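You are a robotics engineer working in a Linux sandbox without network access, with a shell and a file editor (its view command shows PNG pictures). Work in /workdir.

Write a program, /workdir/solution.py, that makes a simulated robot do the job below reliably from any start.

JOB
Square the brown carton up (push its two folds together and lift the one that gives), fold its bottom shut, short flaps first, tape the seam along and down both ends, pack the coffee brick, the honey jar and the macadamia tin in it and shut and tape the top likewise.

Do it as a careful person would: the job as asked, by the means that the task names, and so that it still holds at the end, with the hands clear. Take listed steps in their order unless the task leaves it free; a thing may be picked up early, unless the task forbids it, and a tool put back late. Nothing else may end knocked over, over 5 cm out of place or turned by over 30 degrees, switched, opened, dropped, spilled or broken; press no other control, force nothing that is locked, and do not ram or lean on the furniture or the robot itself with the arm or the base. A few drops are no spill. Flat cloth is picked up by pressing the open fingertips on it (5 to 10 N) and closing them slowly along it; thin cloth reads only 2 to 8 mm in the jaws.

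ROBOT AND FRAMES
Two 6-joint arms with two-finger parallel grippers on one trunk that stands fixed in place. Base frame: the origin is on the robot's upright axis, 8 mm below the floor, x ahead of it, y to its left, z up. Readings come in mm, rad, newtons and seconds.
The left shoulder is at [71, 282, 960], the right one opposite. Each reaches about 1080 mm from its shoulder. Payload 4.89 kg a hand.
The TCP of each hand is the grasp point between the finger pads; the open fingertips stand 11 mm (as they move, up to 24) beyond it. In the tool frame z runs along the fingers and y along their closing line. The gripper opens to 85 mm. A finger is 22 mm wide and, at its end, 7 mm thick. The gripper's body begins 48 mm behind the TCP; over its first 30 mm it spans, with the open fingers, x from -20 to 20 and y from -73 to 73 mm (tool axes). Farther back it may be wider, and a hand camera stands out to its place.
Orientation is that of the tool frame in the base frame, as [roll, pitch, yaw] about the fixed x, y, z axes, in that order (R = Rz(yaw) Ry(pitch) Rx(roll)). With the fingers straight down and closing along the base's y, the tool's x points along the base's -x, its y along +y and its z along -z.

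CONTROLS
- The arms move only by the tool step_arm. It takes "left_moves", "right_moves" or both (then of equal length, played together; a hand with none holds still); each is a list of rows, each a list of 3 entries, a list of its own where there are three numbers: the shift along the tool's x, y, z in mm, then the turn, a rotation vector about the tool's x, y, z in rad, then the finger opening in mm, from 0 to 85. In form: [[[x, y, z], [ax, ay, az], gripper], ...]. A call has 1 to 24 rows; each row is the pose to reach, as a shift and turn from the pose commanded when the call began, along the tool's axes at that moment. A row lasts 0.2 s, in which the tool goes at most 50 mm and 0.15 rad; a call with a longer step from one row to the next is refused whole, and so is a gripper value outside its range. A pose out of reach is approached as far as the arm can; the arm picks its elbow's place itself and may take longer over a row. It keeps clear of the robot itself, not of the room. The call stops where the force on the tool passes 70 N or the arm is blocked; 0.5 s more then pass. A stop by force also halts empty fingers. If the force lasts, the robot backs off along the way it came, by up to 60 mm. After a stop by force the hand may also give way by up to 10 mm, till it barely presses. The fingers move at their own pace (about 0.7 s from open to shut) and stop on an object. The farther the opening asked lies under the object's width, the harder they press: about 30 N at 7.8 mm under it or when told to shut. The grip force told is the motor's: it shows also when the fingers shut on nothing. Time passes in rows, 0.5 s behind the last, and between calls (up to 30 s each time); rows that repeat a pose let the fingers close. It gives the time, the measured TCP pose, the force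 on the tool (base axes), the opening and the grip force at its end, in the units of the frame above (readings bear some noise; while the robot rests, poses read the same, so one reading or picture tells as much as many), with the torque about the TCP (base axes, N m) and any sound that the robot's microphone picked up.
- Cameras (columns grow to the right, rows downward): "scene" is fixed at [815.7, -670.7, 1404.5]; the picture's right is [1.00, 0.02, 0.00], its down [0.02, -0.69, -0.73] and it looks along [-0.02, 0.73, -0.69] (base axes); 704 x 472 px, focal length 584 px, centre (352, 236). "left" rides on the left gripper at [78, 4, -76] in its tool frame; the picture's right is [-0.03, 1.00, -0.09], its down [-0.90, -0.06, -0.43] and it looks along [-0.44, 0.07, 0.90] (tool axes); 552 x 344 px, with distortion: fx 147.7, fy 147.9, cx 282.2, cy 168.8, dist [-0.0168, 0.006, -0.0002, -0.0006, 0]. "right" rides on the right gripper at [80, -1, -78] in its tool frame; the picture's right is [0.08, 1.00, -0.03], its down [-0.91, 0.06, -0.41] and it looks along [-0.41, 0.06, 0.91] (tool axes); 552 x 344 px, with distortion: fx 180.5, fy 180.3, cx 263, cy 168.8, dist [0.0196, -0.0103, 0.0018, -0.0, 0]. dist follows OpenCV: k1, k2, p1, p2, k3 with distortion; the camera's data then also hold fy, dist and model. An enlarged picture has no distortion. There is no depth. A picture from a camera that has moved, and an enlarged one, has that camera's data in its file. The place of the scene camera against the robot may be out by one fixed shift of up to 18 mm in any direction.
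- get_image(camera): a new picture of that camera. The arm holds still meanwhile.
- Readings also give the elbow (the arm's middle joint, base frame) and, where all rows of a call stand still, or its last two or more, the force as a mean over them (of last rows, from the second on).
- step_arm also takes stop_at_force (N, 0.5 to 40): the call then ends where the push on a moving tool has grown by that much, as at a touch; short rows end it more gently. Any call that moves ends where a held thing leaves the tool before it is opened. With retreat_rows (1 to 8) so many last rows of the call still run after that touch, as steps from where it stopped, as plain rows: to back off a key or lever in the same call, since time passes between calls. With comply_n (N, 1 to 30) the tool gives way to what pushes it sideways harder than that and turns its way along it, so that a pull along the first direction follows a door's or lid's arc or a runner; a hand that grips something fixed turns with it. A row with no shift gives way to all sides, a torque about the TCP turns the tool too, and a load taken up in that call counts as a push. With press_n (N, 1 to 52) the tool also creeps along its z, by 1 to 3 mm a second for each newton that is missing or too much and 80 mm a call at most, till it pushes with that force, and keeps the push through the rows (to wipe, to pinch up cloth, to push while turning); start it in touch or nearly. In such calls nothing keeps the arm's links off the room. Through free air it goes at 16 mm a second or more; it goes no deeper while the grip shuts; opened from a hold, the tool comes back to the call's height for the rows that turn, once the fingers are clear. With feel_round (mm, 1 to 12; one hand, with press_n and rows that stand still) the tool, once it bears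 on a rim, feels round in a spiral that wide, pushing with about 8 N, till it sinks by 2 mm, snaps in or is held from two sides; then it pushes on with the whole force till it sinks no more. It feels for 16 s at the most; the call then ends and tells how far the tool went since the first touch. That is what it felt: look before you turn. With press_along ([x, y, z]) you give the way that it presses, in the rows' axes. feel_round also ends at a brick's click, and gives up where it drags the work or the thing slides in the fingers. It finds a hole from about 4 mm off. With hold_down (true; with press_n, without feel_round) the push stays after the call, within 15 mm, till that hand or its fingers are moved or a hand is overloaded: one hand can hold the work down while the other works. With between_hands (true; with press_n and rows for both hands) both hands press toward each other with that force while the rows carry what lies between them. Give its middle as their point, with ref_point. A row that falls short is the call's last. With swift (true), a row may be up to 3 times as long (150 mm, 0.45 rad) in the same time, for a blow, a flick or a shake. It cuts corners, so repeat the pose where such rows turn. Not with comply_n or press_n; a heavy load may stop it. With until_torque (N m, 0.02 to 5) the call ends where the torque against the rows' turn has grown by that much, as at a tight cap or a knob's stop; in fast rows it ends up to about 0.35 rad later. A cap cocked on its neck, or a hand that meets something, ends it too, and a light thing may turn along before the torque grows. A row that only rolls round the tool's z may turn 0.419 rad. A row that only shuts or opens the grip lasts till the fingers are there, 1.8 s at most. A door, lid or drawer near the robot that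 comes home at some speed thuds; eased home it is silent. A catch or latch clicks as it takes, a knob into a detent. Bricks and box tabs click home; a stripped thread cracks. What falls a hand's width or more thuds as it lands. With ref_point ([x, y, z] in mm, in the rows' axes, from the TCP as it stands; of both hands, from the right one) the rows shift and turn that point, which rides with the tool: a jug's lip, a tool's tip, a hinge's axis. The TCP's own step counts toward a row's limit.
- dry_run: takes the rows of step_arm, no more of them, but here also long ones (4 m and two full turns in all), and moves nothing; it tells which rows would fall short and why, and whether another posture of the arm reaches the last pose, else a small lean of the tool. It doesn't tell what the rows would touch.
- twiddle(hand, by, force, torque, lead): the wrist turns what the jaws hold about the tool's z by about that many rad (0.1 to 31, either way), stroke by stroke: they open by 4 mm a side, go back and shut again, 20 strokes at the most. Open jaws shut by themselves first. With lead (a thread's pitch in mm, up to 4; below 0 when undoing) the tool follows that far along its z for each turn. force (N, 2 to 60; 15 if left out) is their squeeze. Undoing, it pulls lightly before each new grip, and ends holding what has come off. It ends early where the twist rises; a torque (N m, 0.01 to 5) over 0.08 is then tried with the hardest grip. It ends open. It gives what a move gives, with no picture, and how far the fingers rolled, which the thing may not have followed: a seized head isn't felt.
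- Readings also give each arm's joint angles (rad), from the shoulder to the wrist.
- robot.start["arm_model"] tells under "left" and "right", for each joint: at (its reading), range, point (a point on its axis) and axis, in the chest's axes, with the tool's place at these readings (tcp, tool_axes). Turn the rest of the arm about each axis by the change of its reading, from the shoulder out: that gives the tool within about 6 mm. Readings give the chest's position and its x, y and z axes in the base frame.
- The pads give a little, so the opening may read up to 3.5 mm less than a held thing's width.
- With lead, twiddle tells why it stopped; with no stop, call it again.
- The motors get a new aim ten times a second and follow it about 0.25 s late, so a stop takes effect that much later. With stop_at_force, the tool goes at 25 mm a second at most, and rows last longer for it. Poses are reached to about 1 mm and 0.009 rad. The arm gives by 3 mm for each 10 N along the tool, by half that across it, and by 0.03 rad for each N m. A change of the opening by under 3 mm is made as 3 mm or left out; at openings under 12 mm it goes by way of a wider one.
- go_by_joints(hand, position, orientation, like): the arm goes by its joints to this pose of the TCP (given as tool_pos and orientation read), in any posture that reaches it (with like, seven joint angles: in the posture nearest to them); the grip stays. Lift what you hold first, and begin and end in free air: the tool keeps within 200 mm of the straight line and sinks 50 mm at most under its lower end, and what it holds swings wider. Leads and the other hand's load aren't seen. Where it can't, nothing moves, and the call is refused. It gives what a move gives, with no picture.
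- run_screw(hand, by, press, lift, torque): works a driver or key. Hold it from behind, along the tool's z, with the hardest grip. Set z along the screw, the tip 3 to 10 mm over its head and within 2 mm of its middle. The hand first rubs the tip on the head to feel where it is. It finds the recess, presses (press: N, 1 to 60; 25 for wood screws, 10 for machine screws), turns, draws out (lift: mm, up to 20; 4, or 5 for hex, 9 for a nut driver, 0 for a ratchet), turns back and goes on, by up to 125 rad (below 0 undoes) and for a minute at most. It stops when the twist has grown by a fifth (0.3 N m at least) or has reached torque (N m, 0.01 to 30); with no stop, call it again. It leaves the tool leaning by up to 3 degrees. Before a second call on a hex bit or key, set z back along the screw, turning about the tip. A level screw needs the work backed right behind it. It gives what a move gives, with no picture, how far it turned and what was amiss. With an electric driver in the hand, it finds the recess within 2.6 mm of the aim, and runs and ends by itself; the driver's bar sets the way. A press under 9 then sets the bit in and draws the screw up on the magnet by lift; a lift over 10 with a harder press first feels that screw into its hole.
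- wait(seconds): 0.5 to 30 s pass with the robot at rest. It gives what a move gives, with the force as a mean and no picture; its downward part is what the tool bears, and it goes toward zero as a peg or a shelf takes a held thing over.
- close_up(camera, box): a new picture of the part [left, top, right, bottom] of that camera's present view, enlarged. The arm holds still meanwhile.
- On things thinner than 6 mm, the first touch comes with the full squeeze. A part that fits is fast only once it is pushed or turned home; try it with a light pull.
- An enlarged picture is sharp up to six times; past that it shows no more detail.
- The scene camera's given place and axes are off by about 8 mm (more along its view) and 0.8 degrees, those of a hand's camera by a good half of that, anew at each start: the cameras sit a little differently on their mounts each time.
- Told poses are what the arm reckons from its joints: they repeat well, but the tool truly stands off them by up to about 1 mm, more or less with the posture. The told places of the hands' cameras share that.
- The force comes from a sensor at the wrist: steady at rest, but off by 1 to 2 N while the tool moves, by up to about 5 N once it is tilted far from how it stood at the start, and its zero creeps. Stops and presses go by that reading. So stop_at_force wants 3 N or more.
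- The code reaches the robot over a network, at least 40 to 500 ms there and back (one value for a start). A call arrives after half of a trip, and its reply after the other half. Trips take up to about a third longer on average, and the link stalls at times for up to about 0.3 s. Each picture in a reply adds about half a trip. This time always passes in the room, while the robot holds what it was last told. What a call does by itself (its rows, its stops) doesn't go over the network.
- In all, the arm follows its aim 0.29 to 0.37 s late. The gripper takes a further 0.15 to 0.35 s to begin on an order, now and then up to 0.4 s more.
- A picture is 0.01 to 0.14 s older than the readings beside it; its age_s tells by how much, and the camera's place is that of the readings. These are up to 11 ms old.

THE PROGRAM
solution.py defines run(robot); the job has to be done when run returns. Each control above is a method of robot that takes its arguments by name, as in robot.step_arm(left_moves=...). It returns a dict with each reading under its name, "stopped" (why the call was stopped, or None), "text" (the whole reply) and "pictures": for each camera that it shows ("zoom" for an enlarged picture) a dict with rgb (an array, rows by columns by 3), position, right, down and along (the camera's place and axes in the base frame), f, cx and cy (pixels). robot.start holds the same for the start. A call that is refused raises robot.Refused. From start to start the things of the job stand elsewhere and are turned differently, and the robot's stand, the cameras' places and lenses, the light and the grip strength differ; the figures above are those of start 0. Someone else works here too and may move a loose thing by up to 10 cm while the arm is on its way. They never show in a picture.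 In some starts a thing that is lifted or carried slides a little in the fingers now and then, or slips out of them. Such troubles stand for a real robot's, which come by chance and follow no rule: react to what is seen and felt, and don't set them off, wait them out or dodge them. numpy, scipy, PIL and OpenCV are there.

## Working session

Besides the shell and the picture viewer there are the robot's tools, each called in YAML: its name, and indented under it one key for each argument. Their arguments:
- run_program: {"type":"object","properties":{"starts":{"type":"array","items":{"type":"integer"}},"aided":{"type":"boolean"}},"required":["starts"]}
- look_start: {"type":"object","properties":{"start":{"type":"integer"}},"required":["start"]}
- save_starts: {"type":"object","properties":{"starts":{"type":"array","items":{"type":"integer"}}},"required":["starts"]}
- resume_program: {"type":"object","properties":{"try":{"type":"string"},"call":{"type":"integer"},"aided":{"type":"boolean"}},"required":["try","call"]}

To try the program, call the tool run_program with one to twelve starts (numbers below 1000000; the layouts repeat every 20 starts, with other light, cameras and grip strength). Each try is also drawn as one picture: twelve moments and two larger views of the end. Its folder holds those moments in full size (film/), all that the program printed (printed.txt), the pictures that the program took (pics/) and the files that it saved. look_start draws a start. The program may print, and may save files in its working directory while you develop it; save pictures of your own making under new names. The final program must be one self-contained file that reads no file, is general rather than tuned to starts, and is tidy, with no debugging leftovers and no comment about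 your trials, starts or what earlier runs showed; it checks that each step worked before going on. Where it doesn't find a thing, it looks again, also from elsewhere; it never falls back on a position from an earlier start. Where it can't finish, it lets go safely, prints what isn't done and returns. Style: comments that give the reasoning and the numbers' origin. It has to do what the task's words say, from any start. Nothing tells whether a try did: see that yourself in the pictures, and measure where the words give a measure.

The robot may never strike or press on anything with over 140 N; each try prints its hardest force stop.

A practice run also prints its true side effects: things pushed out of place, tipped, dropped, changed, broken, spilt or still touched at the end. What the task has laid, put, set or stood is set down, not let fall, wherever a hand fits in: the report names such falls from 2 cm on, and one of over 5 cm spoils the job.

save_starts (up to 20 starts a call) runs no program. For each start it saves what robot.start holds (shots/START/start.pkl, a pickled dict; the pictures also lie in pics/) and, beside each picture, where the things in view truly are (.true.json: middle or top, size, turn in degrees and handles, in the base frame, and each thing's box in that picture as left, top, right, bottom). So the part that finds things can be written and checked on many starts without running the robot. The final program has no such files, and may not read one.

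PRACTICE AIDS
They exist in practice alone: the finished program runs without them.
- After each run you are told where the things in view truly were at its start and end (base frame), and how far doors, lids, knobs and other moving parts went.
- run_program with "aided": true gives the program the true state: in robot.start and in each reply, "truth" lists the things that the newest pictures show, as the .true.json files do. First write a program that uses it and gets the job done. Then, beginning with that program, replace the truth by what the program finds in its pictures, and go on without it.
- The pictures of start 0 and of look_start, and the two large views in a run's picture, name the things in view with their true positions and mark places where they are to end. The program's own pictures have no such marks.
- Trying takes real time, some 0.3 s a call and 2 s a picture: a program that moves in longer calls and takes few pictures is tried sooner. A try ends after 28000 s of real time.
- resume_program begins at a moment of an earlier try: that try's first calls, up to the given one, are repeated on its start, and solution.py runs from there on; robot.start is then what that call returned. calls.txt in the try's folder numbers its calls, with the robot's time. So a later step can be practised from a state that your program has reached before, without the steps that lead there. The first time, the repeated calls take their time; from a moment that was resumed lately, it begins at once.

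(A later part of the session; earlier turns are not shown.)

```bash
cd /workdir && cat src/a_base.py src/b_things.py
```

```text
"""Erect a flat carton, tape its bottom, pack three goods in it and tape its top.

Units are mm, newtons and degrees.  Work on the carton is written in its own frame: x along its
length towards the robot's right, y across it away from the robot, z up from the table.
"""
import re
from collections import Counter
from itertools import product
from typing import NamedTuple

import cv2
import numpy as np
from scipy.optimize import least_squares
from scipy.spatial.transform import Rotation

HANDS = ('left', 'right')
SIDE = {'left': -1, 'right': 1}  # the end of the carton that each hand works at
X, Y, Z = np.eye(3)


class Trouble(Exception):
    """A step did not work out."""


class Slipped(Trouble):
    """The fingers missed a thing or lost it."""


# ---------------------------------------------------------------------------------- geometry

def vec(*values):
    return np.array(values, float)


def norm(v):
    return float(np.linalg.norm(v))


def unit(v):
    return v / norm(v)


def sin(degrees):
    return np.sin(np.radians(degrees))


def cos(degrees):
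    return np.cos(np.radians(degrees))


def heading(v):
    return float(np.degrees(np.arctan2(v[1], v[0])))


def wrap(degrees, period=360):
    return (degrees + period / 2) % period - period / 2


def rot(axis, degrees):
    return Rotation.from_rotvec(unit(axis) * np.radians(degrees)).as_matrix()


def rotvec(matrix):
    return Rotation.from_matrix(matrix).as_rotvec()


def steps(first, last, most):
    """Even steps of at most `most`, from after `first` up to `last`."""
    return np.linspace(first, last, max(1, int(np.ceil(abs(last - first) / most))) + 1)[1:]


class Pose(NamedTuple):
    """A hand's TCP position, its orientation and its finger opening."""
    p: np.ndarray
    R: np.ndarray
    g: float

    def moved(self, shift):
        return self._replace(p=self.p + shift)

    def up(self, height):
        return self.moved(height * Z)

    def back(self, distance):
        return self.moved(-distance * self.R[:, 2])

    def grip(self, opening):
        return self._replace(g=opening)

    def turned(self, turn, about):
        return Pose(about + turn @ (self.p - about), turn @ self.R, self.g)

    def distance(self, other):
        return norm(other.p - self.p) + 200 * norm(rotvec(self.R.T @ other.R))

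    def towards(self, other, part):
        turn = Rotation.from_rotvec(part * rotvec(self.R.T @ other.R)).as_matrix()
        return Pose(self.p + part * (other.p - self.p), self.R @ turn, other.g)


class Place(NamedTuple):
    """An upright frame on the table.  Calling it takes a local point or pose to the base frame."""
    o: np.ndarray
    yaw: float

    @property
    def R(self):
        return rot(Z, self.yaw)

    def __call__(self, local):
        if isinstance(local, Pose):
            return Pose(self(local.p), self.R @ local.R, local.g)
        return self.o + np.asarray(local, float) @ self.R.T

    def local(self, point):
        return (point - self.o) @ self.R

    def shifted(self, x, y=0):
        return Place(self((x, y, 0)), self.yaw)

    def towards(self, other, part):
        return Place(self.o + part * (other.o - self.o), self.yaw + part * wrap(other.yaw - self.yaw))


# ------------------------------------------------------------------------ the arms and hands

FINGER = 11  # half a finger's width


def attitude(camera, lean=0):
    """Fingers down, the camera on the side with that heading, the wrist leaning to that side."""
    return rot(Z, camera) @ rot(X, 180) @ rot(Y, -lean)


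def finger_length(opening):
    """How far the fingertips stand beyond the TCP; the linkage draws them in as it opens."""
    return float(np.interp(opening, (0, 30, 45, 60, 75, 85), (24, 23.7, 22, 19, 15, 11.2)))


def tips_at(point, R, opening, edge=0):
    """The pose with the fingertips at a point: their camera-side edge (1), the other (-1) or the middle."""
    return Pose(vec(*point) - R @ vec(edge * FINGER, 0, finger_length(opening)), R, opening)


def hand_points(pose):
    """Corners of the fingertips, the finger linkage, the camera and the block opposite to it."""
    half = pose.g / 2
    parts = [(x, half + 7, finger_length(pose.g)) for x in (-11, 11)] + [(x, half + 18, -20) for x in (-14, 14)]
    parts += [(x, half + 31, -48) for x in (-20, 20)] + [(x, 20, z) for x in (64, 98) for z in (-60, -94)] + [(-57, 20, -105)]
    return pose.p + np.array([(x, side * y, z) for x, y, z in parts for side in (-1, 1)]) @ pose.R.T


# Link lengths from robot.start['arm_model']; the left arm mirrors the right one.
SHOULDER = {hand: vec(60, -420 * SIDE[hand], 960) for hand in HANDS}
ARM_LENGTH, WRIST_ASIDE, WRIST_LINK, HAND_LENGTH = 425 + 392, 134, 100, 242
MOST_ROLL = 172  # the last joint ends at 175 degrees either way


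def wrist_link(hand, p, fingers):
    """Where the forearm ends (from the shoulder), and the direction of the link that follows it."""
    wrist = p - HAND_LENGTH * fingers - SHOULDER[hand]
    aside = np.degrees(np.arcsin(min(1, WRIST_ASIDE / norm(wrist[:2]))))
    across = rot(Z, heading(wrist) - SIDE[hand] * aside) @ Y
    link = unit(np.cross(fingers, across))
    return wrist - WRIST_LINK * link - (wrist @ across) * across, link


def roll_of(hand, pose):
    """The angle of the last joint in a pose."""
    link = wrist_link(hand, pose.p, pose.R[:, 2])[1]
    return heading((-link @ pose.R[:, 0], link @ pose.R[:, 1]))


def rolled(hand, p, fingers, roll):
    """The orientation with the fingers pointing that way and the last joint at that angle."""
    link = wrist_link(hand, p, fingers)[1]
    return np.column_stack([-link, np.cross(link, fingers), fingers]) @ rot(Z, roll)


def stretch(hand, pose):
    """How straight the arm is in a pose: 1 is the end of its reach."""
    return norm(wrist_link(hand, pose.p, pose.R[:, 2])[0]) / ARM_LENGTH


def reachable(hand, *poses):
    return all(stretch(hand, pose) < 0.985 and abs(roll_of(hand, pose)) < MOST_ROLL for pose in poses)


def within_reach(hand, pose):
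    """A pose in free air, drawn level towards the shoulder as far as it has to be."""
    while stretch(hand, pose) > 0.98:
        pose = pose.moved(5 * unit((SHOULDER[hand] - pose.p) * (1, 1, 0)))
    return pose


# Row lengths.  A stop takes effect 0.3 s late and the arm is about 3 N/mm stiff, so only at
# the slow pace does a touch that was not expected stay harmless.
FAST, STEADY, SLOW = 48, 24, 8


class Arms:
    """Moves both hands through poses in the base frame and keeps the newest readings."""

    def __init__(self, robot):
        self.robot = robot
        self.readings = dict(robot.start)
        self.heard = []
        self.holding = {}  # the least width of what each hand holds
        self.aim = {hand: self.pose(hand) for hand in HANDS}  # where each hand is meant to be
        self.sent = dict(self.aim)  # what the robot's rows count from: a stop resets it for both hands

    def call(self, control, **arguments):
        try:
            reply = getattr(self.robot, control)(**arguments)
        except self.robot.Refused as refusal:
            raise Trouble(str(refusal)) from refusal
        self.readings.update(reply)
        for line in re.findall(r'^heard:(.*)$', reply['text'], re.M):
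            self.heard += re.findall(r'\w+', line)
        return reply

    def pose(self, hand):
        R = Rotation.from_euler('xyz', self.readings[hand + '_orientation']).as_matrix()
        opening = float(np.clip(self.readings[hand + '_grip_width'], 0, 85))
        return Pose(vec(*self.readings[hand + '_tool_pos']), R, opening)

    def force(self, hand):
        return vec(*self.readings[hand + '_wrist_force'])

    def rows(self, ways, pace):
        """Cut the ways into rows; both hands pass their n-th waypoints together."""
        rows, here = [], dict(self.aim)
        most_turn = min(0.145, pace / 130)
        for i in range(max(map(len, ways.values()))):
            goal = {hand: way[i] if i < len(way) else here[hand] for hand, way in ways.items()}
            need = max(max(norm(goal[h].p - here[h].p) / pace, norm(rotvec(here[h].R.T @ goal[h].R)) / most_turn)
                       for h in HANDS)
            count = max(1, int(np.ceil(need)))
            rows += [{h: here[h].towards(goal[h], (k + 1) / count) for h in HANDS} for k in range(count)]
            here = goal
        return rows

    def move(self, left=(), right=(), pace=FAST, touch=None):
        """Go through the waypoints; with `touch`, only until that force is felt, and tell whether it was."""
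        ways = {'left': list(left), 'right': list(right)}
        rows = self.rows(ways, pace)
        while rows:
            batch = rows[:24]
            arguments = {} if touch is None else {'stop_at_force': touch}
            for hand, (p, R, _) in self.sent.items():
                arguments[hand + '_moves'] = [
                    [(R.T @ (row[hand].p - p)).tolist(), rotvec(R.T @ row[hand].R).tolist(), float(row[hand].g)]
                    for row in batch]
            reply = self.call('step_arm', **arguments)
            why = reply['stopped'] or ('out of reach' in reply['text'] and 'a pose is out of reach')
            if not why:
                self.aim, self.sent, rows = dict(batch[-1]), dict(batch[-1]), rows[24:]
                self.check_holds()
                continue
            done = int(np.argmin([sum(row[h].distance(self.pose(h)) for h in HANDS) for row in batch]))
            self.sent = {hand: self.pose(hand).grip(batch[done][hand].g) for hand in HANDS}
            self.aim.update({hand: self.sent[hand] for hand in HANDS if ways[hand]})
            self.check_holds()
            if 'held thing' in why:  # also told when a finger leaves card that it only pressed on
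                rows = rows[min(done + 1, len(rows) - 1):] if pace < FAST / 2 else rows[done:]
            elif touch and reply['stopped']:
                return True
            else:
                raise Trouble(why)
        return False

    def ease(self, **ways):
        """Go through waypoints near things, and stop at a touch that was not meant."""
        if self.move(pace=5, touch=15, **ways):
            raise Trouble('a hand met something on its way')

    def feel(self, hand, goal, newtons=4):
        """Go towards a pose until something bears the hand; it stays there, and its pose is told."""
        if not self.move(pace=3, touch=newtons, **{hand: [goal]}):
            raise Trouble(f'the {hand} hand found nothing to rest on')
        self.aim[hand] = goal.up(self.pose(hand).p[2] - goal.p[2])
        return self.aim[hand]

    def check_holds(self):
        for hand, width in list(self.holding.items()):
            if self.pose(hand).g < width:
                del self.holding[hand]
                raise Slipped(f'the {hand} hand is empty')

    def swing(self, hand, goal, start=None):
        """A straight way to a pose on which the last joint turns round the side where it has no end stop."""
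        start = start or self.aim[hand]
        rolls = roll_of(hand, start), roll_of(hand, goal)
        way = []
        for part in np.arange(1, 6) / 6:
            p = start.towards(goal, part).p
            fingers = unit((1 - part) * start.R[:, 2] + part * goal.R[:, 2])
            way.append(Pose(p, rolled(hand, p, fingers, np.interp(part, (0, 1), rolls)), goal.g))
        return way + [goal]

    def travel(self, **goals):
        self.move(**{hand: self.swing(hand, goal) for hand, goal in goals.items()})

    def set_grip(self, hand, opening):
        """Open or shut the fingers in place and tell the opening that they come to."""
        self.move(**{hand: [self.aim[hand].grip(opening)] * 2})
        return self.pose(hand).g

    def grasp(self, hand, width, squeeze):
        """Shut the fingers by `squeeze` under a thing's width; from now on, losing it raises Slipped."""
        self.holding[hand] = width - 5  # the pads give up to 3.5 mm
        self.set_grip(hand, width - squeeze)

    def release(self, hand, opening):
        self.holding.pop(hand, None)
        self.set_grip(hand, opening)

    def press(self, hands, way, newtons, zero, limit, stiffness=3.5):
        """Creep that way until each hand pushes with that force over its `zero` reading.

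        Unlike a stop by force this leaves the other hand's hold alone.
        """
        start = dict(self.aim)
        for _ in range(20):
            missing = {hand: newtons + (self.force(hand) - zero[hand]) @ way for hand in hands}
            if all(abs(lack) < 0.7 + 0.1 * newtons for lack in missing.values()):
                return
            if any((self.aim[hand].p - start[hand].p) @ way > limit for hand in hands):
                raise Trouble('there is nothing to press on')
            self.move(pace=SLOW, **{hand: [self.aim[hand].moved(way * np.clip(lack / stiffness, -5, 5))]
                                    for hand, lack in missing.items()})


# -------------------------------------------------------------------------------- the things

# The carton as measured with the hands.  Flat, it runs from its left fold over the hinge between
# the lower walls to its right fold.  Erected, sizes go to the middle of the 4 mm board.
FLAT_LENGTH, FLAT_WIDTH, FLAT_HEIGHT = 360, 252, 12
LONG_WALL, SHORT_WALL, BOARD = 210, 150, 4
HALF_LENGTH, HALF_WIDTH, WALL_HEIGHT, FLAP = 107, 77, 102, 75


class Stance(NamedTuple):
    """A way that the erected carton stands."""
    middle: float  # height of the middle of its walls
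    top: float  # height of the rectangle that shows from above
    near: float  # that rectangle's sides
    far: float
    lines: tuple = ()  # the creases or the tape's edges along it


TUBE = Stance(77, 157, -126, 126, (-50, 50))
OPEN_ON_FLAPS = Stance(127, 251, -77, 77)
SHUT_ON_FLAPS = Stance(127, 180, -78, 78, (-24, 24))
ON_SIDE = Stance(77, 157, -126, 52, (-50,))
OPEN_ON_BOTTOM = Stance(53, 177, -77, 77)
SHUT_ON_BOTTOM = Stance(53, 106, -78, 78, (-24, 24))


class Thing(NamedTuple):
    """A block or an upright cylinder on the table."""
    name: str
    length: float
    width: float
    height: float
    round: bool = False
    place: Place = None

    def fallen(self):
        return self._replace(length=self.height, height=self.width, round=False)

    def distance(self, points):
        """How far points lie outside its footprint."""
        xy = np.abs(self.place.local(np.atleast_2d(points))[:, :2])
        if self.round:
            return np.hypot(*xy.T) - self.width / 2
        return np.hypot(*np.maximum(xy - (self.length / 2, self.width / 2), 0).T)


BRICK = Thing('coffee brick', 100, 50, 50)
JAR = Thing('honey jar', 51, 51, 66, True)
TIN = Thing('macadamia tin', 55, 55, 58, True)
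GOODS = {good.name: good for good in (BRICK, TIN, JAR)}

# The hand's ways into the carton, as (x, y, lift, camera heading).  It is 136 mm wide and, with its
# camera, 155 mm deep, and the opening is 150 by 210: it has most room, 10 mm a side, at 30 to 35
# degrees to the length.  Once inside, it turns the brick further across to leave the ends free.
WAYS_IN = {
    BRICK.name: ((10, 5, 190, -145), (10, 5, 40, -145), (10, 18, 20, -122)),
    TIN.name: ((-64, 13, 190, -30), (-64, 13, 20, -30)),
    JAR.name: ((-10, -13, 190, 150), (35, -13, 120, 150), (64, -13, 70, 150), (64, -13, 20, 150)),
}

# The tape gun lies on its plate.  Its frame: x from the handle to the roller, y to the side where
# the tape comes off, z up; the origin is under the middle of its outline.
GUN_HEIGHT, GUN_HANDLE = 58, 22
GUN_OUTLINE = np.array([(-153, -31, 0), (-153, -9, 0), (-2, 45, 0), (36, 62, 0), (74, 45, 0), (154, -40, 0), (150, -63, 0)])
GUN_GRIP, GUN_TAIL = vec(-54, -20, 29), vec(-128, -20, 29)
GUN_ROLLER, ROLLER_RADIUS = vec(141.5, -50.5, 29), 12.5
# Taken at 45 degrees, the handle's tail rests against the palm, so the heavy head cannot droop.
GUN_HOLD = attitude(0, -45)


class Shape(NamedTuple):
    """How a thing looks from above, in its own frame."""
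    height: float  # of the face that shows most
    period: float  # the turn after which it looks the same; 0 for any
    solids: list  # the corners of its convex parts
    rims: list  # further convex outlines
    paint: tuple  # the lowest and the highest hues of the solids

    @property
    def radius(self):
        return np.linalg.norm(np.vstack(self.solids + self.rims)[:, :2], axis=1).max()


def oblong(left, right, near, far, *heights):
    return vec(*[(x, y, z) for z in heights for x, y in ((left, near), (right, near), (right, far), (left, far))])


def circle(x, y, radius, *heights):
    return vec(*[(x + radius * cos(a), y + radius * sin(a), z) for z in heights for a in range(0, 360, 12)])


# Ranges of the two hues, with room for the cameras' colour casts: green, brass or amber, and blue or steel.
PAINTS = {BRICK.name: ((0.08, -0.6), (1, 0.02)), JAR.name: ((-0.7, -2), (0, -0.33)), TIN.name: ((-0.1, -0.03), (0.9, 1))}
CARD, RED = ((-0.45, -0.9), (0, -0.13)), ((-2, -0.4), (-0.55, 0.5))


def good_shape(good):
    whole, x, y = GOODS[good.name], good.length / 2, good.width / 2
    if good.round:
        return Shape(good.height, 0, [circle(0, 0, y, 0, good.height)], [circle(0, 0, y, good.height)], PAINTS[good.name])
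    if whole.round:
        return Shape(y, 180, [circle(-y, 0, y, -x, x) @ rot(Y, -90)], [], PAINTS[good.name])
    return Shape(good.height, 180, [oblong(-x, x, -y, y, 0, good.height)], [oblong(-x, x, -y, y, good.height)], PAINTS[good.name])


def carton_shape(stance):
    outline = (-HALF_LENGTH - 1, HALF_LENGTH + 1, stance.near, stance.far)
    rims = [oblong(*outline, stance.top)] + [oblong(*outline[:2], y, y, stance.top) for y in stance.lines]
    return Shape(stance.top, 180, [oblong(*outline, 0, stance.top)], rims, CARD)


FLAT_SHAPE = Shape(10, 360, [oblong(-180, 180, -126, 126, 10)],
                   [oblong(-180, 180, -50, 50, 10), oblong(-33, -27, 52, 126, 12), oblong(-33, -27, -126, -52, 12)], CARD)
HUB, HUB_RADIUS = vec(36, 7.5, 54), 36.8
HANDLE, ROLL = oblong(-153, -25, -31, -9, 12, 46), circle(*HUB[:2], 55, 5, 53)
PLATE = vec((-39, -35, 0), (139, -57, 0), (145, -48, 0), (65, 21, 0), (-39, 21, 0))
# The ways that the gun comes to rest, as its tilt about its length and the rise of its head: on its
# plate, upside down, on edge on its roll, and on edge on its back.
GUN_RESTS = {0: 0, 180: 4, -90: 22, 90: 6}


def resting(points, tilt):
    """Points of the gun when it rests with that tilt."""
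    turn = rot(Y, -GUN_RESTS[tilt]) @ rot(X, tilt)
    middle, lowest = turn @ (GUN_HEIGHT / 2 * Z), (np.vstack([HANDLE, ROLL, PLATE]) @ turn[2]).min()
    return points @ turn.T - (*middle[:2], lowest)


def gun_shape(tilt):
    if tilt == 0:
        red, other = [HANDLE, circle(*HUB[:2], HUB_RADIUS, HUB[2])], [ROLL[30:]]
    elif tilt == 180:  # the plate hides most of the hub and the roll
        red, other = [np.minimum(HANDLE, (-39, 0, 46)), vec((4, 22, 4), (67, 22, 4), (36, 42, 4))], [PLATE, ROLL[1:14]]
    else:
        red, other = [HANDLE], [ROLL, circle(*GUN_ROLLER[:2], ROLLER_RADIUS, 5, 53)]
    return Shape(52, 360, [resting(part, tilt) for part in red], [resting(part, tilt) for part in other], RED)
```

```bash
cd /workdir && cat src/c_view.py src/c_vision.py
```

```text
# ------------------------------------------------------------------------------------ seeing

class View:
    """A picture without distortion, and its camera, set right by a shift and a turn in its own axes."""

    def __init__(self, picture, correction=np.zeros(6)):
        axes = np.column_stack([picture[axis] for axis in ('right', 'down', 'along')])
        self.picture = picture
        self.p = picture['position'] + axes @ correction[:3]
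        self.R = axes @ Rotation.from_rotvec(correction[3:], degrees=True).as_matrix()
        self.centre = vec(picture['cx'], picture['cy']) - 0.5  # as an index into the array

    def pixels(self, points):
        seen = (points - self.p) @ self.R
        return self.centre + self.picture['f'] * seen[..., :2] / np.maximum(seen[..., 2:], 1)

    def rays(self, pixels):
        rays = np.insert(pixels - self.centre, 2, self.picture['f'], axis=-1) @ self.R.T
        return rays / np.linalg.norm(rays, axis=-1, keepdims=True)

    def onto(self, z, points):
        """Where the lines of sight through points meet a level plane."""
        return self.p + (points - self.p) * (z - self.p[2]) / (points[..., 2:] - self.p[2])

    def colours(self, points):
        """Logarithms of the colours at a grid of points, so that light and colour cast only add to them."""
        pixels = np.clip(self.pixels(points), -9, 9999).astype(np.float32)
        spacing = np.median(np.linalg.norm(pixels[1:, 1:] - pixels[:-1, :-1], axis=2))
        image = cv2.GaussianBlur(np.log(self.picture['rgb'] + np.float32(8)), None, np.clip(spacing / 3, 0.7, 2))
        return cv2.remap(image, pixels, None, cv2.INTER_LINEAR, borderValue=(np.nan,) * 3)


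def grid(middle, reach, step):
    """Level points around a middle, with x along the columns and y along the rows."""
    count = int(reach / step)
    y, x = step * np.mgrid[-count:count + 1, -count:count + 1]
    return middle + np.dstack([x, y, 0 * x])


def track(views, middle):
    """Follow marks in the table's grain through the views; gives their pixels, and where each was found."""
    points, patch, reach = grid(middle, 200, 1), 16, 46
    plans = [np.nan_to_num(view.colours(points).sum(axis=2)) for view in views]
    plans = [np.tanh(5 * (cv2.GaussianBlur(plan, None, 1) - cv2.GaussianBlur(plan, None, 4))) for plan in plans]
    marks = cv2.goodFeaturesToTrack(plans[-1][reach:-reach, reach:-reach], 300, 0.01, 12, blockSize=15)
    pixels, found = np.zeros((len(views), len(marks), 2)), np.zeros((len(views), len(marks)), bool)
    for (i, plan), (k, (x, y)) in product(enumerate(plans), enumerate(marks[:, 0].astype(int) + reach)):
        fits = cv2.matchTemplate(plan[y - reach:y + reach + 1, x - reach:x + reach + 1],
                                 plans[-1][y - patch:y + patch + 1, x - patch:x + patch + 1], cv2.TM_CCOEFF_NORMED)
        _, best, _, (column, row) = cv2.minMaxLoc(fits)
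        pixels[i, k] = views[i].pixels(points[y + row + patch - reach, x + column + patch - reach])
        found[i, k] = best > 0.6
    kept = found.sum(axis=0) >= 4
    return pixels[:, kept], found[:, kept]


def calibrate(pictures, middle):
    """The correction of a camera with which its rays to each mark meet, and the table's height by them."""
    pixels, found = track([View(picture) for picture in pictures], middle)

    def meet(correction):
        views = [View(picture, correction) for picture in pictures]
        rays = np.array([view.rays(seen) for view, seen in zip(views, pixels)])
        eyes = np.array([view.p for view in views])[:, None, :, None]
        across = (np.eye(3) - rays[..., None] * rays[..., None, :]) * found[..., None, None]
        marks = np.linalg.solve(across.sum(axis=0), (across @ eyes).sum(axis=0))
        return marks[:, 2, 0], (across @ (marks - eyes))[..., 0]

    correction = np.zeros(6)
    for most in (4, 2, 2):
        if found.shape[1] < 10:
            raise Trouble('the table shows too little to set the cameras by')
        # The second part weighs the correction against the usual error of 4 mm and 0.4 degrees.
        correction = least_squares(lambda c: np.append(meet(c)[1], c / np.repeat((4, 0.4), 3)), correction, loss='soft_l1').x
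        heights, misses = meet(correction)
        kept = np.abs(misses).max(axis=(0, 2)) < most
        pixels, found = pixels[:, kept], found[:, kept]
    heights = np.sort(heights[kept])  # many marks lie on the carton; the lowest layer is the table
    return correction, np.median(heights[np.abs(heights - heights[4]) < 4])


def hues(colours):
    """Green against red, and blue against green."""
    return np.diff(colours, axis=-1)


def edge_field(colours):
    """Edges as vectors of the doubled angle, which near length 1 where they stand out of the grain."""
    planes = np.dstack([colours[..., 1], hues(colours)])
    slopes = cv2.Sobel(planes, -1, 1, 0) + 1j * cv2.Sobel(planes, -1, 0, 1)
    grain = np.ma.median(np.ma.masked_invalid(np.abs(slopes)), axis=(0, 1)).filled(0) + 0.01
    doubled = np.nan_to_num((slopes / grain) ** 2).sum(axis=2)
    doubled /= np.abs(doubled) + SAT
    return cv2.GaussianBlur(np.dstack([doubled.real, doubled.imag]).astype(np.float32), None, 1)


def likeness(colours, paint):
    """From 0 to 1, how well colours keep within a paint's hues."""
    inside = np.minimum(hues(colours) - paint[0], paint[1] - hues(colours)).min(axis=-1)
    return np.nan_to_num(np.clip(0.5 + 10 * inside, 0, 1)).astype(np.float32)


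def stencils(view, shape, place, step, sides):
    """The edges and the area that a shape there shows, in the plane of its top; with or without its sides."""
    half = int(shape.radius * 1.2 / step + 30 / step)
    edges, area = np.zeros((2 * half + 1,) * 2 + (2,), np.float32), np.zeros((2 * half + 1,) * 2, np.float32)

    def flatten(points):
        points = view.onto(place.o[2] + shape.height, place(points)) if sides else place(points)
        return ((points - place.o)[:, :2] / step + half).astype(np.float32)

    outlines = [cv2.convexHull(flatten(solid))[:, 0] for solid in shape.solids + shape.rims]
    for outline in outlines[:len(shape.solids)]:
        cv2.fillConvexPoly(area, np.rint(outline).astype(np.int32), 1)
    for line in outlines:
        for a, b in zip(line, np.roll(line, 1, axis=0)):
            doubled = 2 * (heading(b - a) + 90)
            cv2.line(edges, np.rint(16 * a).astype(int), np.rint(16 * b).astype(int), (cos(doubled), sin(doubled)), shift=4)
    return edges / np.linalg.norm(edges, axis=2).sum(), area / area.sum()


def fit_map(view, shape, near, reach, turns, step):
    """For each turn and each place within reach of `near`, how well the shape's edges and paint show there."""
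    pairs = [stencils(view, shape, near._replace(yaw=near.yaw + turn), step, reach < 150) for turn in turns]
    colours = view.colours(grid(near.o + shape.height * Z, (int(reach / step) + len(pairs[0][0]) / 2) * step, step))
    field, painted = edge_field(colours), likeness(colours, shape.paint)
    return [cv2.matchTemplate(field, edges, cv2.TM_CCORR) * np.minimum(1, 0.2 + 1.5 * cv2.matchTemplate(painted, area, cv2.TM_CCORR))
            for edges, area in pairs]


def match(views, shape, near, reach, span, step):
    """The three best (score, place) of a shape, within a reach and a turn of `near`.

    An edge at another height, such as the table's, fits in one view at most, so the worst view counts most.
    """
    count = int(np.ceil(min(span, shape.period / 2) * shape.radius / (110 * step)))
    turns = np.linspace(-1, 1, 2 * count + 1) * min(span, shape.period / 2)
    fits = np.array([fit_map(view, shape, near, reach, turns, step) for view in views])
    scores = (fits.mean(axis=0) + fits.min(axis=0)) / 2
    points, best, peaks = grid(near.o, reach, step), scores.max(axis=0), []
    for _ in range(3):
        row, column = np.unravel_index(best.argmax(), best.shape)
        peaks.append((best[row, column], Place(points[row, column], near.yaw + turns[scores[:, row, column].argmax()])))
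        best[np.linalg.norm(points - points[row, column], axis=2) < 30] = -1
    return peaks


def settle(views, shape, near, reach, span):
    """The score and the exact place of a shape that lies about there."""
    coarse = 2 + shape.radius / 100
    place = match(views, shape, near, reach, span, coarse)[0][1]
    score, place = match(views, shape, place, 12, 150 * coarse / shape.radius, 2)[0]
    return score, match(views, shape, place, 3, 200 / shape.radius, coarse / 3)[0][1]
SAT = 12


def gun_slip(view, hand):
    """The held gun's shift and pitch out of its proper hold, in its own axes, by the dark gap round its hub."""
    R = hand.R @ GUN_HOLD.T
    points = grid(HUB - GUN_GRIP, 75, 0.5) @ R.T + hand.p
    red = np.nan_to_num(view.colours(points)[..., 0])
    gaps = np.minimum(cv2.morphologyEx(red, cv2.MORPH_BLACKHAT, np.ones((11, 11))), 0.15)
    ring = cv2.circle(np.zeros((201, 201), np.float32), (100, 100), round(2 * HUB_RADIUS), 1, 7)
    middle = vec(*cv2.minMaxLoc(cv2.matchTemplate(gaps, ring, cv2.TM_CCORR))[3]) + 100
    spokes = np.rint([circle(*middle, 2 * HUB_RADIUS + out, 0) for out in range(-10, 11)]).astype(int)
    darkest = cv2.Laplacian(red, -1, ksize=9)[spokes[..., 1], spokes[..., 0]].argmax(axis=0)
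    columns, rows, _ = spokes[darkest, range(len(darkest))].T
    rays = (points[rows, columns] - view.p) @ R

    def misses(slip):
        pitch = rot(Y, slip[3])
        eye, along = ((view.p - hand.p) @ R - slip[:3]) @ pitch + GUN_GRIP - HUB, rays @ pitch
        radii = np.linalg.norm(eye - along * eye[2] / along[:, 2:], axis=1)
        return np.append(3 * (radii - HUB_RADIUS), slip / (5, 3, 3, 1.5))  # each against its usual size

    fit = least_squares(misses, np.zeros(4), loss='soft_l1')
    return fit.x if np.mean(np.abs(fit.fun) < 2) > 0.6 else None


MOST_SHIFT = 125  # how far from its last place a thing is looked for; someone may move it by 100 mm


def best_fit(views, shapes, least, near, reach, span):
    """Which shape fits best, and where, if one fits well enough.  The first is the likeliest."""
    fits = [settle(views, shape, near, reach, span) for shape in shapes]
    DEV_FITS.append(fits)
    best = int(np.argmax([score * (0.85 if i else 1) for i, (score, _) in enumerate(fits)]))
    return (best, fits[best][1]) if fits[best][0] > least else None


class Eyes:
    """Finds the things with the hands' cameras, from wherever the hands are."""

    def __init__(self, arms):
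        self.arms = arms
        self.table = 740  # a usual table's height, until this one is measured
        self.wide = {hand: (View(arms.readings['pictures'][hand]), arms.pose(hand)) for hand in HANDS}
        self.correction, self.level = {}, {}

    def close_up(self, hand, points):
        """An enlarged picture that takes in the points."""
        (view, then), now = self.wide[hand], self.arms.pose(hand)
        pixels = view.pixels(then.p + (points.reshape(-1, 3) - now.p) @ now.R @ then.R.T)
        size = vec(*view.picture['rgb'].shape[1::-1])
        low = np.clip(pixels.min(axis=0) - 8, 0, size - 80)
        box = [*low, *np.clip(pixels.max(axis=0) + 8, low + 80, size)]
        return self.arms.call('close_up', camera=hand, box=[int(side) for side in box])['pictures']['zoom']

    def view(self, hand, points):
        return View(self.close_up(hand, points), self.correction[hand])

    def calibrate(self, hand, pictures, middle):
        self.correction[hand], self.level[hand] = calibrate(pictures, middle)
        self.table = np.mean(list(self.level.values()))

    def set_table(self, height):
        """Take the table's height as felt; a camera that saw it elsewhere sits off along the fingers."""
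        self.table = height
        for hand, (view, pose) in self.wide.items():
            self.correction[hand][:3] += np.clip(self.level[hand] - height, -4, 4) * pose.R[:, 2] @ view.R

    def find(self, hand, shapes, least, near=None, yaw=0, span=180):
        """Which of the shapes is in view, and where: the best fits in a wide picture each get a close one."""
        pose, reach = self.arms.pose(hand), MOST_SHIFT
        if not near:
            sight = pose.R @ vec(-0.2, 0, 1)  # through the middle of the view before the fingers
            camera = pose.p + pose.R @ vec(80, 0, -80)
            near, reach = Place(camera + sight * (self.table - camera[2]) / sight[2], yaw), 0.75 * (camera[2] - self.table)
        view = self.view(hand, grid(near.o + shapes[0].height * Z, reach + shapes[0].radius, 20))
        peaks = [peak for shape in shapes for peak in match([view], shape, near, reach, span, 2.5 + shape.radius / 100)]
        for _, place in sorted(peaks, key=lambda peak: -peak[0])[:3]:
            view = self.view(hand, place(circle(0, 0, shapes[0].radius + 20, 0, shapes[0].height)))
            found = best_fit([view], shapes, least, place, 30, 90 if shapes[0].radius < 100 else 20)
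            if found:
                return found
        return None

    def flat(self, hand):
        """The flat carton, with its x axis towards the robot's right."""
        found = self.find(hand, [FLAT_SHAPE], 0.25, yaw=-90, span=80)
        return found and found[1]

    def carton(self, views, stances, near):
        found = best_fit(views, [carton_shape(stance) for stance in stances], 0.2, near, MOST_SHIFT, 45)
        return found and (stances[found[0]], found[1])

    def good(self, hand, name, near=None):
        forms = [GOODS[name]] + [GOODS[name].fallen()] * GOODS[name].round
        found = self.find(hand, [good_shape(form) for form in forms], 0.45, near)
        return found and forms[found[0]]._replace(place=found[1])

    def gun(self, hand, near=None):
        """The gun's place, and the tilt that it rests with."""
        shapes = [gun_shape(tilt) for tilt in GUN_RESTS]
        found = self.find(hand, shapes[:1], 0.62, near) or self.find(hand, shapes, 0.45, near)
        return found and (found[1], list(GUN_RESTS)[found[0]])

    def gun_slip(self):
        pose = self.arms.pose('right')
        return gun_slip(self.view('right', pose.p + (ROLL - GUN_GRIP) @ GUN_HOLD @ pose.R.T), pose)

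    def taped(self, hand, stance, place):
        """Whether the seam is less blue than the card beside it, as the tape is, all along."""
        points = place(grid(stance.top * Z, 96, 6))
        blue = hues(self.view(hand, points).colours(points))[..., 1]
        across = np.abs(place.local(points)[:, 0, 1])
        contrast = np.median(blue[(across > 45) & (across < 70)], axis=0) - np.median(blue[across < 13], axis=0)
        note('taped', np.sort(contrast)[[0, 3, 16]] * 100)
        return np.mean(contrast > 0.06) > 0.9
```

```bash
cd /workdir && sed -n 1,390p src/d_job.py
```

```text
# ----------------------------------------------------------------------------------- the job

FREE, TIGHT = HALF_LENGTH + 28, HALF_LENGTH - 4  # fingertips beside the end walls; 6 mm into each gives 14 N


def beside_ends(hand, height, pitch, reach):
    """Two fingertips before the middle of an end wall, pointing `pitch` below level, wrist leaning out."""
    side = SIDE[hand]
    pose = tips_at((side * reach, 0, height), attitude(90 - 90 * side, 22), 60, -1)
    return pose.turned(rot(X, 90 - pitch), height * Z)


def on_flap(inward, crease, angle, radius):
    """A point on the outer face of a flap that is folded `angle` towards `inward`."""
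    hinge = crease * Z - inward * (HALF_LENGTH if inward[0] else HALF_WIDTH)
    return hinge + rot(np.cross(Z, inward), angle) @ (radius * Z - BOARD / 2 * inward)


class Job:
    def __init__(self, robot):
        self.arms = Arms(robot)
        self.eyes = Eyes(self.arms)
        self.goods = {}  # those on the table, as last seen
        self.flat = None  # where the carton lies while it is flat
        self.carton = self.stance = None  # where and how it stands after that
        self.load = None  # the good that the left hand took last, and that grasp
        self.pinned = False  # whether the left hand holds untaped flaps down
        self.cut = False  # whether the upper seam's tape is laid and cut
        self.gun_home = None
        self.roller = (GUN_ROLLER - GUN_GRIP) @ GUN_HOLD  # where the held gun's roller is, in the tool frame

    def spot(self, x, y, yaw=0):
        return Place(vec(x, y, self.eyes.table), yaw)

    @property
    def bench(self):
        """Where the carton is squared: all of it on the table, both folds in reach, clear of the gun."""
        gun = self.gun_home(GUN_OUTLINE)[:, 1].max()
        return self.spot(822, max(-70, gun + 255), -90)

    @property
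    def stand(self):
        """Where it is turned over and packed."""
        return self.spot(790, max(-55, self.bench.o[1] - 20), -92)

    @property
    def box(self):
        """Where it is shut: askew, so that the gun reaches both ends and the arms pass each other."""
        return self.spot(810, -25, -57)

    @property
    def crease(self):
        """The height of the upper flaps' hinges."""
        return self.stance.middle + WALL_HEIGHT / 2

    # ---------------------------------------------------------------- looking and recovering

    def overview(self, y, x=750):
        return self.spot(x, y)(Pose(340 * Z, attitude(180, 7), 85))

    def rest(self, *hands):
        self.arms.travel(**{hand: self.overview({'left': 270, 'right': -450}[hand]) for hand in hands})

    def search(self, what, hand, look, *arguments):
        """Look from where the hand is, then from other places above its side of the table."""
        found = look(hand, *arguments)
        for y, x in {'left': ((120, 790), (330, 690), (-40, 700)), 'right': ((-260, 780), (-600, 800), (-380, 660), (-160, 720))}[hand]:
            if not found:
                self.arms.travel(**{hand: self.overview(y, x)})
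                found = look(hand, *arguments)
        if not found:
            raise Trouble(f'the {what} is nowhere to be seen')
        return found

    def find_good(self, name):
        self.goods[name] = self.search(name, 'left', self.eyes.good, name)
        return self.goods[name]

    def find_carton(self, near, *stances):
        """Look down on the erected carton; note where it is, and in which of the stances."""
        arms = self.arms
        top = max(stance.top for stance in stances)
        here = arms.aim['right']
        if here.p[2] < self.eyes.table + top + 60:
            arms.move(right=[within_reach('right', here.back(25).up(max(0, self.eyes.table + top + 20 - here.p[2])))])
        camera, views = (near.yaw - 100) / 2, []
        for x, y, lean in ((120, -110, 10), (110, 50, 10), (0, -30, 0), (60, -70, 5), (150, -20, 15)):
            arms.travel(right=within_reach('right', Pose(near((x, y, min(top + 200, 430))), attitude(camera, lean), 85)))
            views.append(self.eyes.view('right', grid(near.o + top * Z, 200, 20)))
            found = len(views) > 2 and self.eyes.carton(views[-3:], stances, near)
            if found:
                self.stance, self.carton = found
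                if norm(self.carton.o - near.o) > 8: note('carton', self.carton, near)
                return
        raise Trouble('the carton does not stand as it should')

    def withdraw(self):
        """Take the hands out of the work, the left one first, as its arm may lie over the right one."""
        arms = self.arms
        for hand in HANDS[self.pinned:]:
            here = arms.aim[hand]
            if hand not in arms.holding:
                here = here.grip(min(85, here.g + 10))
            arms.move(pace=SLOW, **{hand: [here, here.back(15).up(20)]})
            level = self.eyes.table + (self.stance.top if self.stance else 150) + (220 if hand in arms.holding else 60)
            high = within_reach(hand, here.back(40).up(max(20, level - here.p[2])))
            arms.move(pace=STEADY, **{hand: [high]})
            if hand == 'left':
                arms.travel(left=self.overview(380, 800).up(50).grip(high.g))
            elif hand in arms.holding:
                if (here.R @ GUN_HOLD.T)[2, 2] < 0.5:  # the gun is on edge, so near the carton
                    arms.travel(right=within_reach(hand, self.gun_at(200, self.stance.top + 50, -35)))
                self.return_gun()
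        self.rest('right')
        if 'left' in arms.holding:
            self.park()
        self.rest(*HANDS[self.pinned:])

    def persist(self, step, *arguments):
        """Do a step; where it goes wrong, draw back and begin it anew with a fresh look."""
        for _ in range(3):
            try:
                return step(*arguments)
            except Trouble as trouble:
                print(f'{step.__name__}: {trouble}; trying again')
                note('trouble', [f'{f.name}:{f.lineno}' for f in traceback.extract_tb(trouble.__traceback__)][1:]); shot()
                try:
                    self.withdraw()
                except Slipped:
                    self.withdraw()
        return step(*arguments)

    # ------------------------------------------------------------------------ getting ready

    def calibrate(self):
        """Look at the table from five sides with each camera, to learn how it sits on its bracket."""
        middles = {hand: vec(840, -260 * SIDE[hand], self.eyes.table) for hand in HANDS}
        pictures = {hand: [] for hand in HANDS}
        for camera, lean, x, y in ((90, 0, -30, 0), (135, -15, -30, 50), (270, 0, -30, 0), (225, 10, -50, -50), (180, -15, -30, 0)):
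            self.arms.travel(**{hand: Pose(middles[hand] + (x, y * side, 285), attitude(-side * camera, lean), 85)
                                for hand, side in SIDE.items()})
            for hand in HANDS:
                pictures[hand].append(self.eyes.close_up(hand, grid(middles[hand], 160, 160)))
        for hand in HANDS:
            self.eyes.calibrate(hand, pictures[hand], middles[hand])

    def survey(self):
        """Find the table's exact height by touching the flat carton, then the places of all things."""
        arms, eyes = self.arms, self.eyes
        self.calibrate()
        arms.travel(left=self.overview(190), right=self.overview(-190))
        flat = self.search('carton', 'right', eyes.flat)
        top = tips_at(flat((50, -30, FLAT_HEIGHT)), attitude(180), 60)
        arms.travel(right=top.up(22))
        higher = arms.feel('right', top.up(-9)).p[2] - top.p[2]
        if higher > 8:
            raise Trouble('the hand did not come down on the carton')
        eyes.set_table(eyes.table + higher)
        arms.travel(right=self.overview(min(flat.o[1], -120)))
        self.flat = self.search('carton', 'right', eyes.flat)
        self.rest('right')
        self.gun_home, _ = self.search('tape gun', 'right', eyes.gun)
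        for name in GOODS:
            self.find_good(name)
        note('table', eyes.table, eyes.table - dev_table(), [z - eyes.table for z in eyes.level.values()], self.flat, self.gun_home, [g.place for g in self.goods.values()])

    def in_the_way(self, good):
        """Whether a good would meet the carton, or a low hand with its camera, during the work."""
        zones = [(self.stand, 245, 140), (self.box, 200, 140)]  # how far to the left, and to either side
        if not self.carton:
            zones += [(self.flat, 195, 140), (self.bench, 245, 140), (self.bench, 280, 40)]
        for place, reach, breadth in zones:
            x, y, _ = place.local(good.place.o)
            if x > -reach - good.length / 2 and abs(y) < breadth + good.length / 2:
                return True
        return False

    def clear_table(self):
        for name in sorted(self.goods, key=lambda name: -self.goods[name].place.o[1]):
            if self.in_the_way(self.find_good(name)):
                self.persist(self.put_aside, name)

    def fetch_carton(self):
        """Slide the flat carton to the bench under both hands: card holds better on the pads than on wood."""
        arms = self.arms
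        goal = self.bench.shifted(15)
        for _ in range(4):
            arms.travel(left=self.overview(270), right=self.overview(self.flat.o[1] - 20, 790).up(-50))
            flat = self.flat = self.search('carton', 'right', self.eyes.flat)
            if norm(flat.o - goal.o) < 12 and abs(flat.yaw - goal.yaw) < 4:
                return
            way = [flat.towards(goal, part) for part in steps(0, 1, 0.1)]
            holds = {}
            for hand, x in (('left', -130), ('right', 110)):
                camera = heading(SHOULDER[hand] - flat.o) - way[4].yaw
                options = [tips_at((x, -15, FLAT_HEIGHT), attitude(camera, lean), 40, np.sign(lean)) for lean in (0, 10, 20, 30)]
                holds[hand] = next((hold for hold in options if reachable(hand, flat(hold).up(90), goal(hold).up(40))), options[-1])
            arms.travel(**{hand: flat(hold).back(50).up(40) for hand, hold in holds.items()})
            arms.move(**{hand: [flat(hold).up(6)] for hand, hold in holds.items()}, pace=SLOW)
            arms.press(HANDS, -Z, 12, {hand: arms.force(hand) for hand in HANDS}, 20)
            sink = {hand: arms.aim[hand].p[2] - flat(holds[hand]).p[2] for hand in HANDS}
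            arms.move(**{hand: [place(holds[hand]).up(sink[hand]) for place in way] for hand in HANDS}, pace=SLOW)
            arms.move(**{hand: [arms.aim[hand].grip(50).up(60)] for hand in HANDS})
            self.flat = goal
        raise Trouble('the carton does not slide to the bench')

    # -------------------------------------------------------------------------------- goods

    def obstacles(self, but):
        things = [good for name, good in self.goods.items() if name != but]
        if self.carton:
            things.append(Thing('carton', 2 * HALF_LENGTH + 10, 2 * HALF_WIDTH + 10, self.stance.top, place=self.carton))
        return things

    def room(self, pose, but=None):
        """The least gap between a hand and what stands around it."""
        points = np.vstack([hand_points(pose.back(distance)) for distance in (0, 30, 60)])
        heights = points[:, 2] - self.eyes.table
        gaps = [thing.distance(points[heights < thing.height + 10]).min(initial=99) for thing in self.obstacles(but)]
        return min(gaps, default=99) if heights.min() > 2 else 0

    def best_grasp(self, good, style=None):
        """The left hand's best grasp on a good; a `style` fixes its lean and its offset from the middle.

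        A block far away can only be reached askew; the closing fingers turn it into line.
        """
        leans, offset = ([style[0]], style[1]) if style else ((0, 10, 20, 30, -10, -20, -30, -40, -50), 0)
        sways = [0] if style else (0, -10, 10, -20, 20)
        best, least = None, np.inf
        for lean, sway, camera in product(leans, sways, range(0, 360, 15)):
            askew = 0 if good.round else abs(wrap(camera, 180))
            R = attitude(camera, lean) @ rot(X, sway)
            point = max(35, good.round * (good.height - 14)) * Z - offset * rot(Z, camera) @ X
            pose = good.place(Pose(point, R, 85 if askew else good.width + 24))
            cost = abs(lean) + 2 * askew + 3 * abs(sway) + abs(roll_of('left', pose)) / 20
            if askew <= (0 if style else 30) and cost < least and reachable('left', pose, pose.back(80).up(20)):
                room = self.room(pose, good.name)
                cost += 5 * max(0, 15 - room)
                if room > (8 if style else 2) and cost < least:
                    best, least = pose, cost
        return best

    def take(self, name, style=None):
        """Pick a good up, after a close look has shown it where the hand is heading."""
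        arms = self.arms
        good = self.goods[name]
        for _ in range(4):
            grasp = self.best_grasp(good, style)
            if not grasp:
                raise Trouble(f'the {name} cannot be grasped where it is')
            self.fly(grasp.back(80).up(20))
            seen = self.eyes.good('left', name, good.place)
            if not seen:
                raise Trouble(f'the {name} is not where it was')
            shift, turn = seen.place.o - good.place.o, 0 if seen.round else wrap(seen.place.yaw - good.place.yaw, 180)
            settled = seen.round == good.round and norm(shift) < 12 and abs(turn) < 10
            grasp = grasp.turned(rot(Z, turn), good.place.o).moved(shift)
            good = self.goods[name] = seen
            if settled:
                break
            note('MOVED', name, shift, turn)
        else:
            raise Trouble(f'the {name} does not keep still')
        arms.move(left=[grasp.back(55)], pace=STEADY)
        arms.ease(left=[grasp])
        arms.grasp('left', good.width, 9)
        self.load = good, arms.aim['left']
        arms.move(left=[arms.aim['left'].up(10), arms.aim['left'].back(60).up(40)], pace=STEADY)

    def fly(self, goal):
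        """Bring the left hand to a pose, by a way high enough to clear the carton if it passes near."""
        arms = self.arms
        here = arms.aim['left']
        way = arms.swing('left', goal)
        if self.carton and min(norm((pose.p - self.carton.o)[:2]) for pose in [here] + way) < 260:
            level = self.eyes.table + self.stance.top + 70
            way = [pose.up(max(0, level - pose.p[2])) for pose in [here.grip(goal.g)] + way] + [goal]
        arms.move(left=[within_reach('left', pose) for pose in way[:-1]] + [goal])

    def park(self):
        """Set the good in the left hand on the nearest free place from which it can be packed."""
        arms = self.arms
        good, held = self.load
        options = []
        for x, y, camera in product(range(730, 920, 20), range(195, 340, 20), (180, 150, 210, 90, 270)):
            turn = wrap(camera - heading(held.R[:, 0]))
            there = good._replace(place=self.spot(x, y, camera))
            pose = held.turned(rot(Z, turn), good.place.o).moved(there.place.o - good.place.o)
            if not self.in_the_way(there) and reachable('left', pose, pose.up(85), pose.back(80).up(25)):
                gap = min([thing.distance(there.place.o)[0] - good.length / 2 for thing in self.obstacles(good.name)] + [40])
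                room = min(self.room(pose.grip(good.width + 24), good.name), gap, 20)
                options.append((norm(there.place.o - good.place.o) + abs(camera - 180) - 5 * gap - 30 * room, there, pose))
        _, there, pose = min(options, key=lambda option: option[0])
        self.fly(pose.up(85))
        arms.move(left=[pose.up(20)], pace=SLOW)
        arms.feel('left', pose.up(-10))
        arms.release('left', good.width + 20)
        arms.move(left=[arms.aim['left'].back(50), arms.aim['left'].back(80).up(20)])
        self.goods[good.name] = there

    def put_aside(self, name):
        self.find_good(name)
        self.take(name)
        self.park()
        self.fly(self.overview(190))

    # ----------------------------------------------------------------------------- squaring

    def square(self):
        """Push the two folds together and lift the right one, then bend the creases far enough to stay."""
        arms = self.arms
        self.fetch_carton()
        tube = self.flat.shifted(-FLAT_LENGTH / 2)  # a frame at the left fold

        def left_fold(shift=0, lean=0):
            return tube(tips_at((shift, 0, 2 + 2 * FINGER * sin(lean)), attitude(180, lean), 60, -1)).up(lift['left'])

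        def right_fold(angle, shift=0):
            # Past 30 degrees the fingertips move to 12 mm under the fold, so as not to slip over it.
            radius = np.interp(angle, (30, 65), (SHORT_WALL, 138))
            x = LONG_WALL + (SHORT_WALL if angle < 90 else radius) * cos(angle) + 3 * sin(angle)
            height = max(2, radius * sin(angle) + np.interp(angle, (30, 65), (-3, 3)))
            return tube(tips_at((x + shift, 0, height), attitude(0), 60, -1)).up(lift['right'])

        lift = dict.fromkeys(HANDS, 0)
        beside = {'left': left_fold(-14), 'right': right_fold(0, 14)}
        arms.travel(**{hand: pose.up(90) for hand, pose in beside.items()})
        arms.move(**{hand: [pose.up(16)] for hand, pose in beside.items()}, pace=STEADY)
        for hand, pose in beside.items():  # the folds are 9 mm high, so each hand feels for the table
            lift[hand] = arms.feel(hand, pose.up(-10)).p[2] + 2 - pose.p[2]
            arms.aim[hand] = pose.up(lift[hand])
        if max(lift.values()) > 6:
            raise Trouble('a hand came down on the carton')
        # Each arm gives 2.2 N/mm, and the flat carton only opens under about 50 N.
        plan = ((0, -14), (0, 24), (10, 24), (15, 17), (20, 11), (30, 5), (45, 2.5), (60, 1.5))
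        for angle, overlap in plan:
            arms.move(left=[left_fold(overlap)], right=[right_fold(angle, -overlap)], pace=5)
            if angle == 0 < overlap: note('squeeze', self.squeeze(tube))
            if angle == 0 < overlap and self.squeeze(tube) < 20:
                raise Trouble('the folds are not between the hands')
        # The left hand leans away from the rising wall, and both move on so that it needs no more room.
        plan = ((65, 12, 8), (75, 32, 18), (90, 60, 27))
        arms.move(left=[left_fold(shift - 2, lean) for _, shift, lean in plan],
                  right=[right_fold(angle, shift) for angle, shift, _ in plan], pace=SLOW)
        tube = tube.shifted(60)
        arms.move(right=[right_fold(angle) for angle in steps(90, 22, 12)], pace=STEADY)
        pin = tube(tips_at((117, -118, BOARD), attitude(-90, 42), 34, 1))
        outside = pin.moved(tube.R @ vec(0, -45, 10))
        clear = left_fold(-20, 27).up(150)
        arms.move(left=[left_fold(-20, 27).up(10), clear] + arms.swing('left', outside.up(150).moved(tube.R @ vec(-40, -20, 0)), clear))
        arms.move(left=[outside, pin.up(8)], pace=STEADY)
        arms.press(['left'], -Z, 20, {'left': arms.force('left')}, 25)
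        arms.move(right=[right_fold(angle) for angle in steps(22, 135, 10)], pace=SLOW)
        arms.call('wait', seconds=10)
        arms.move(right=[right_fold(angle) for angle in steps(135, 60, 10)], pace=SLOW)
        arms.move(left=[pin.up(8), outside], right=[right_fold(60, 20)], pace=STEADY)
        arms.move(left=[outside.moved(tube.R @ vec(x, -20, 90)) for x in (-40, -220)])
        note('free')
        self.find_carton(tube.shifted(LONG_WALL / 2), TUBE)

    # ------------------------------------------------------------- moving the erected carton

    def by_the_ends(self, *poses, pace=STEADY):
        """Move both hands through (place, height, pitch, reach) poses beside the end walls."""
        self.arms.move(pace=pace, **{hand: [place(beside_ends(hand, *rest)) for place, *rest in poses]
                                     for hand in HANDS})

    def squeeze(self, place):
        return (self.arms.force('right') - self.arms.force('left')) @ place.R[:, 0] / 2

    def clasp(self, height, pitch):
        """Take the carton between the hands.  Two fingertips on each end wall square it and centre it."""
        arms, place = self.arms, self.carton
        arms.travel(**{hand: within_reach(hand, place(beside_ends(hand, self.stance.top + 50, 70, FREE + 20))) for hand in HANDS})
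        arms.ease(**{hand: [place(beside_ends(hand, height + up, pitch, FREE + up / 2)) for up in (30, 0)] for hand in HANDS})
        zero = self.squeeze(place)
        self.by_the_ends((place, height, pitch, TIGHT), pace=5)
        if self.squeeze(place) - zero < 5:
            raise Trouble('the carton is not between the hands')

    def let_go(self, place, height, pitch):
        self.by_the_ends((place, height, pitch, TIGHT + 10), (place, height, pitch, FREE), pace=SLOW)
        self.by_the_ends((place, height + 40, 80, FREE + 20))

    def quarter_turn(self, before, after):
        """Turn the carton's near side up and set it on the stand."""
        arms, goal = self.arms, self.stand
        low = 24  # any flatter, and the forearms come down on the table's edge
```

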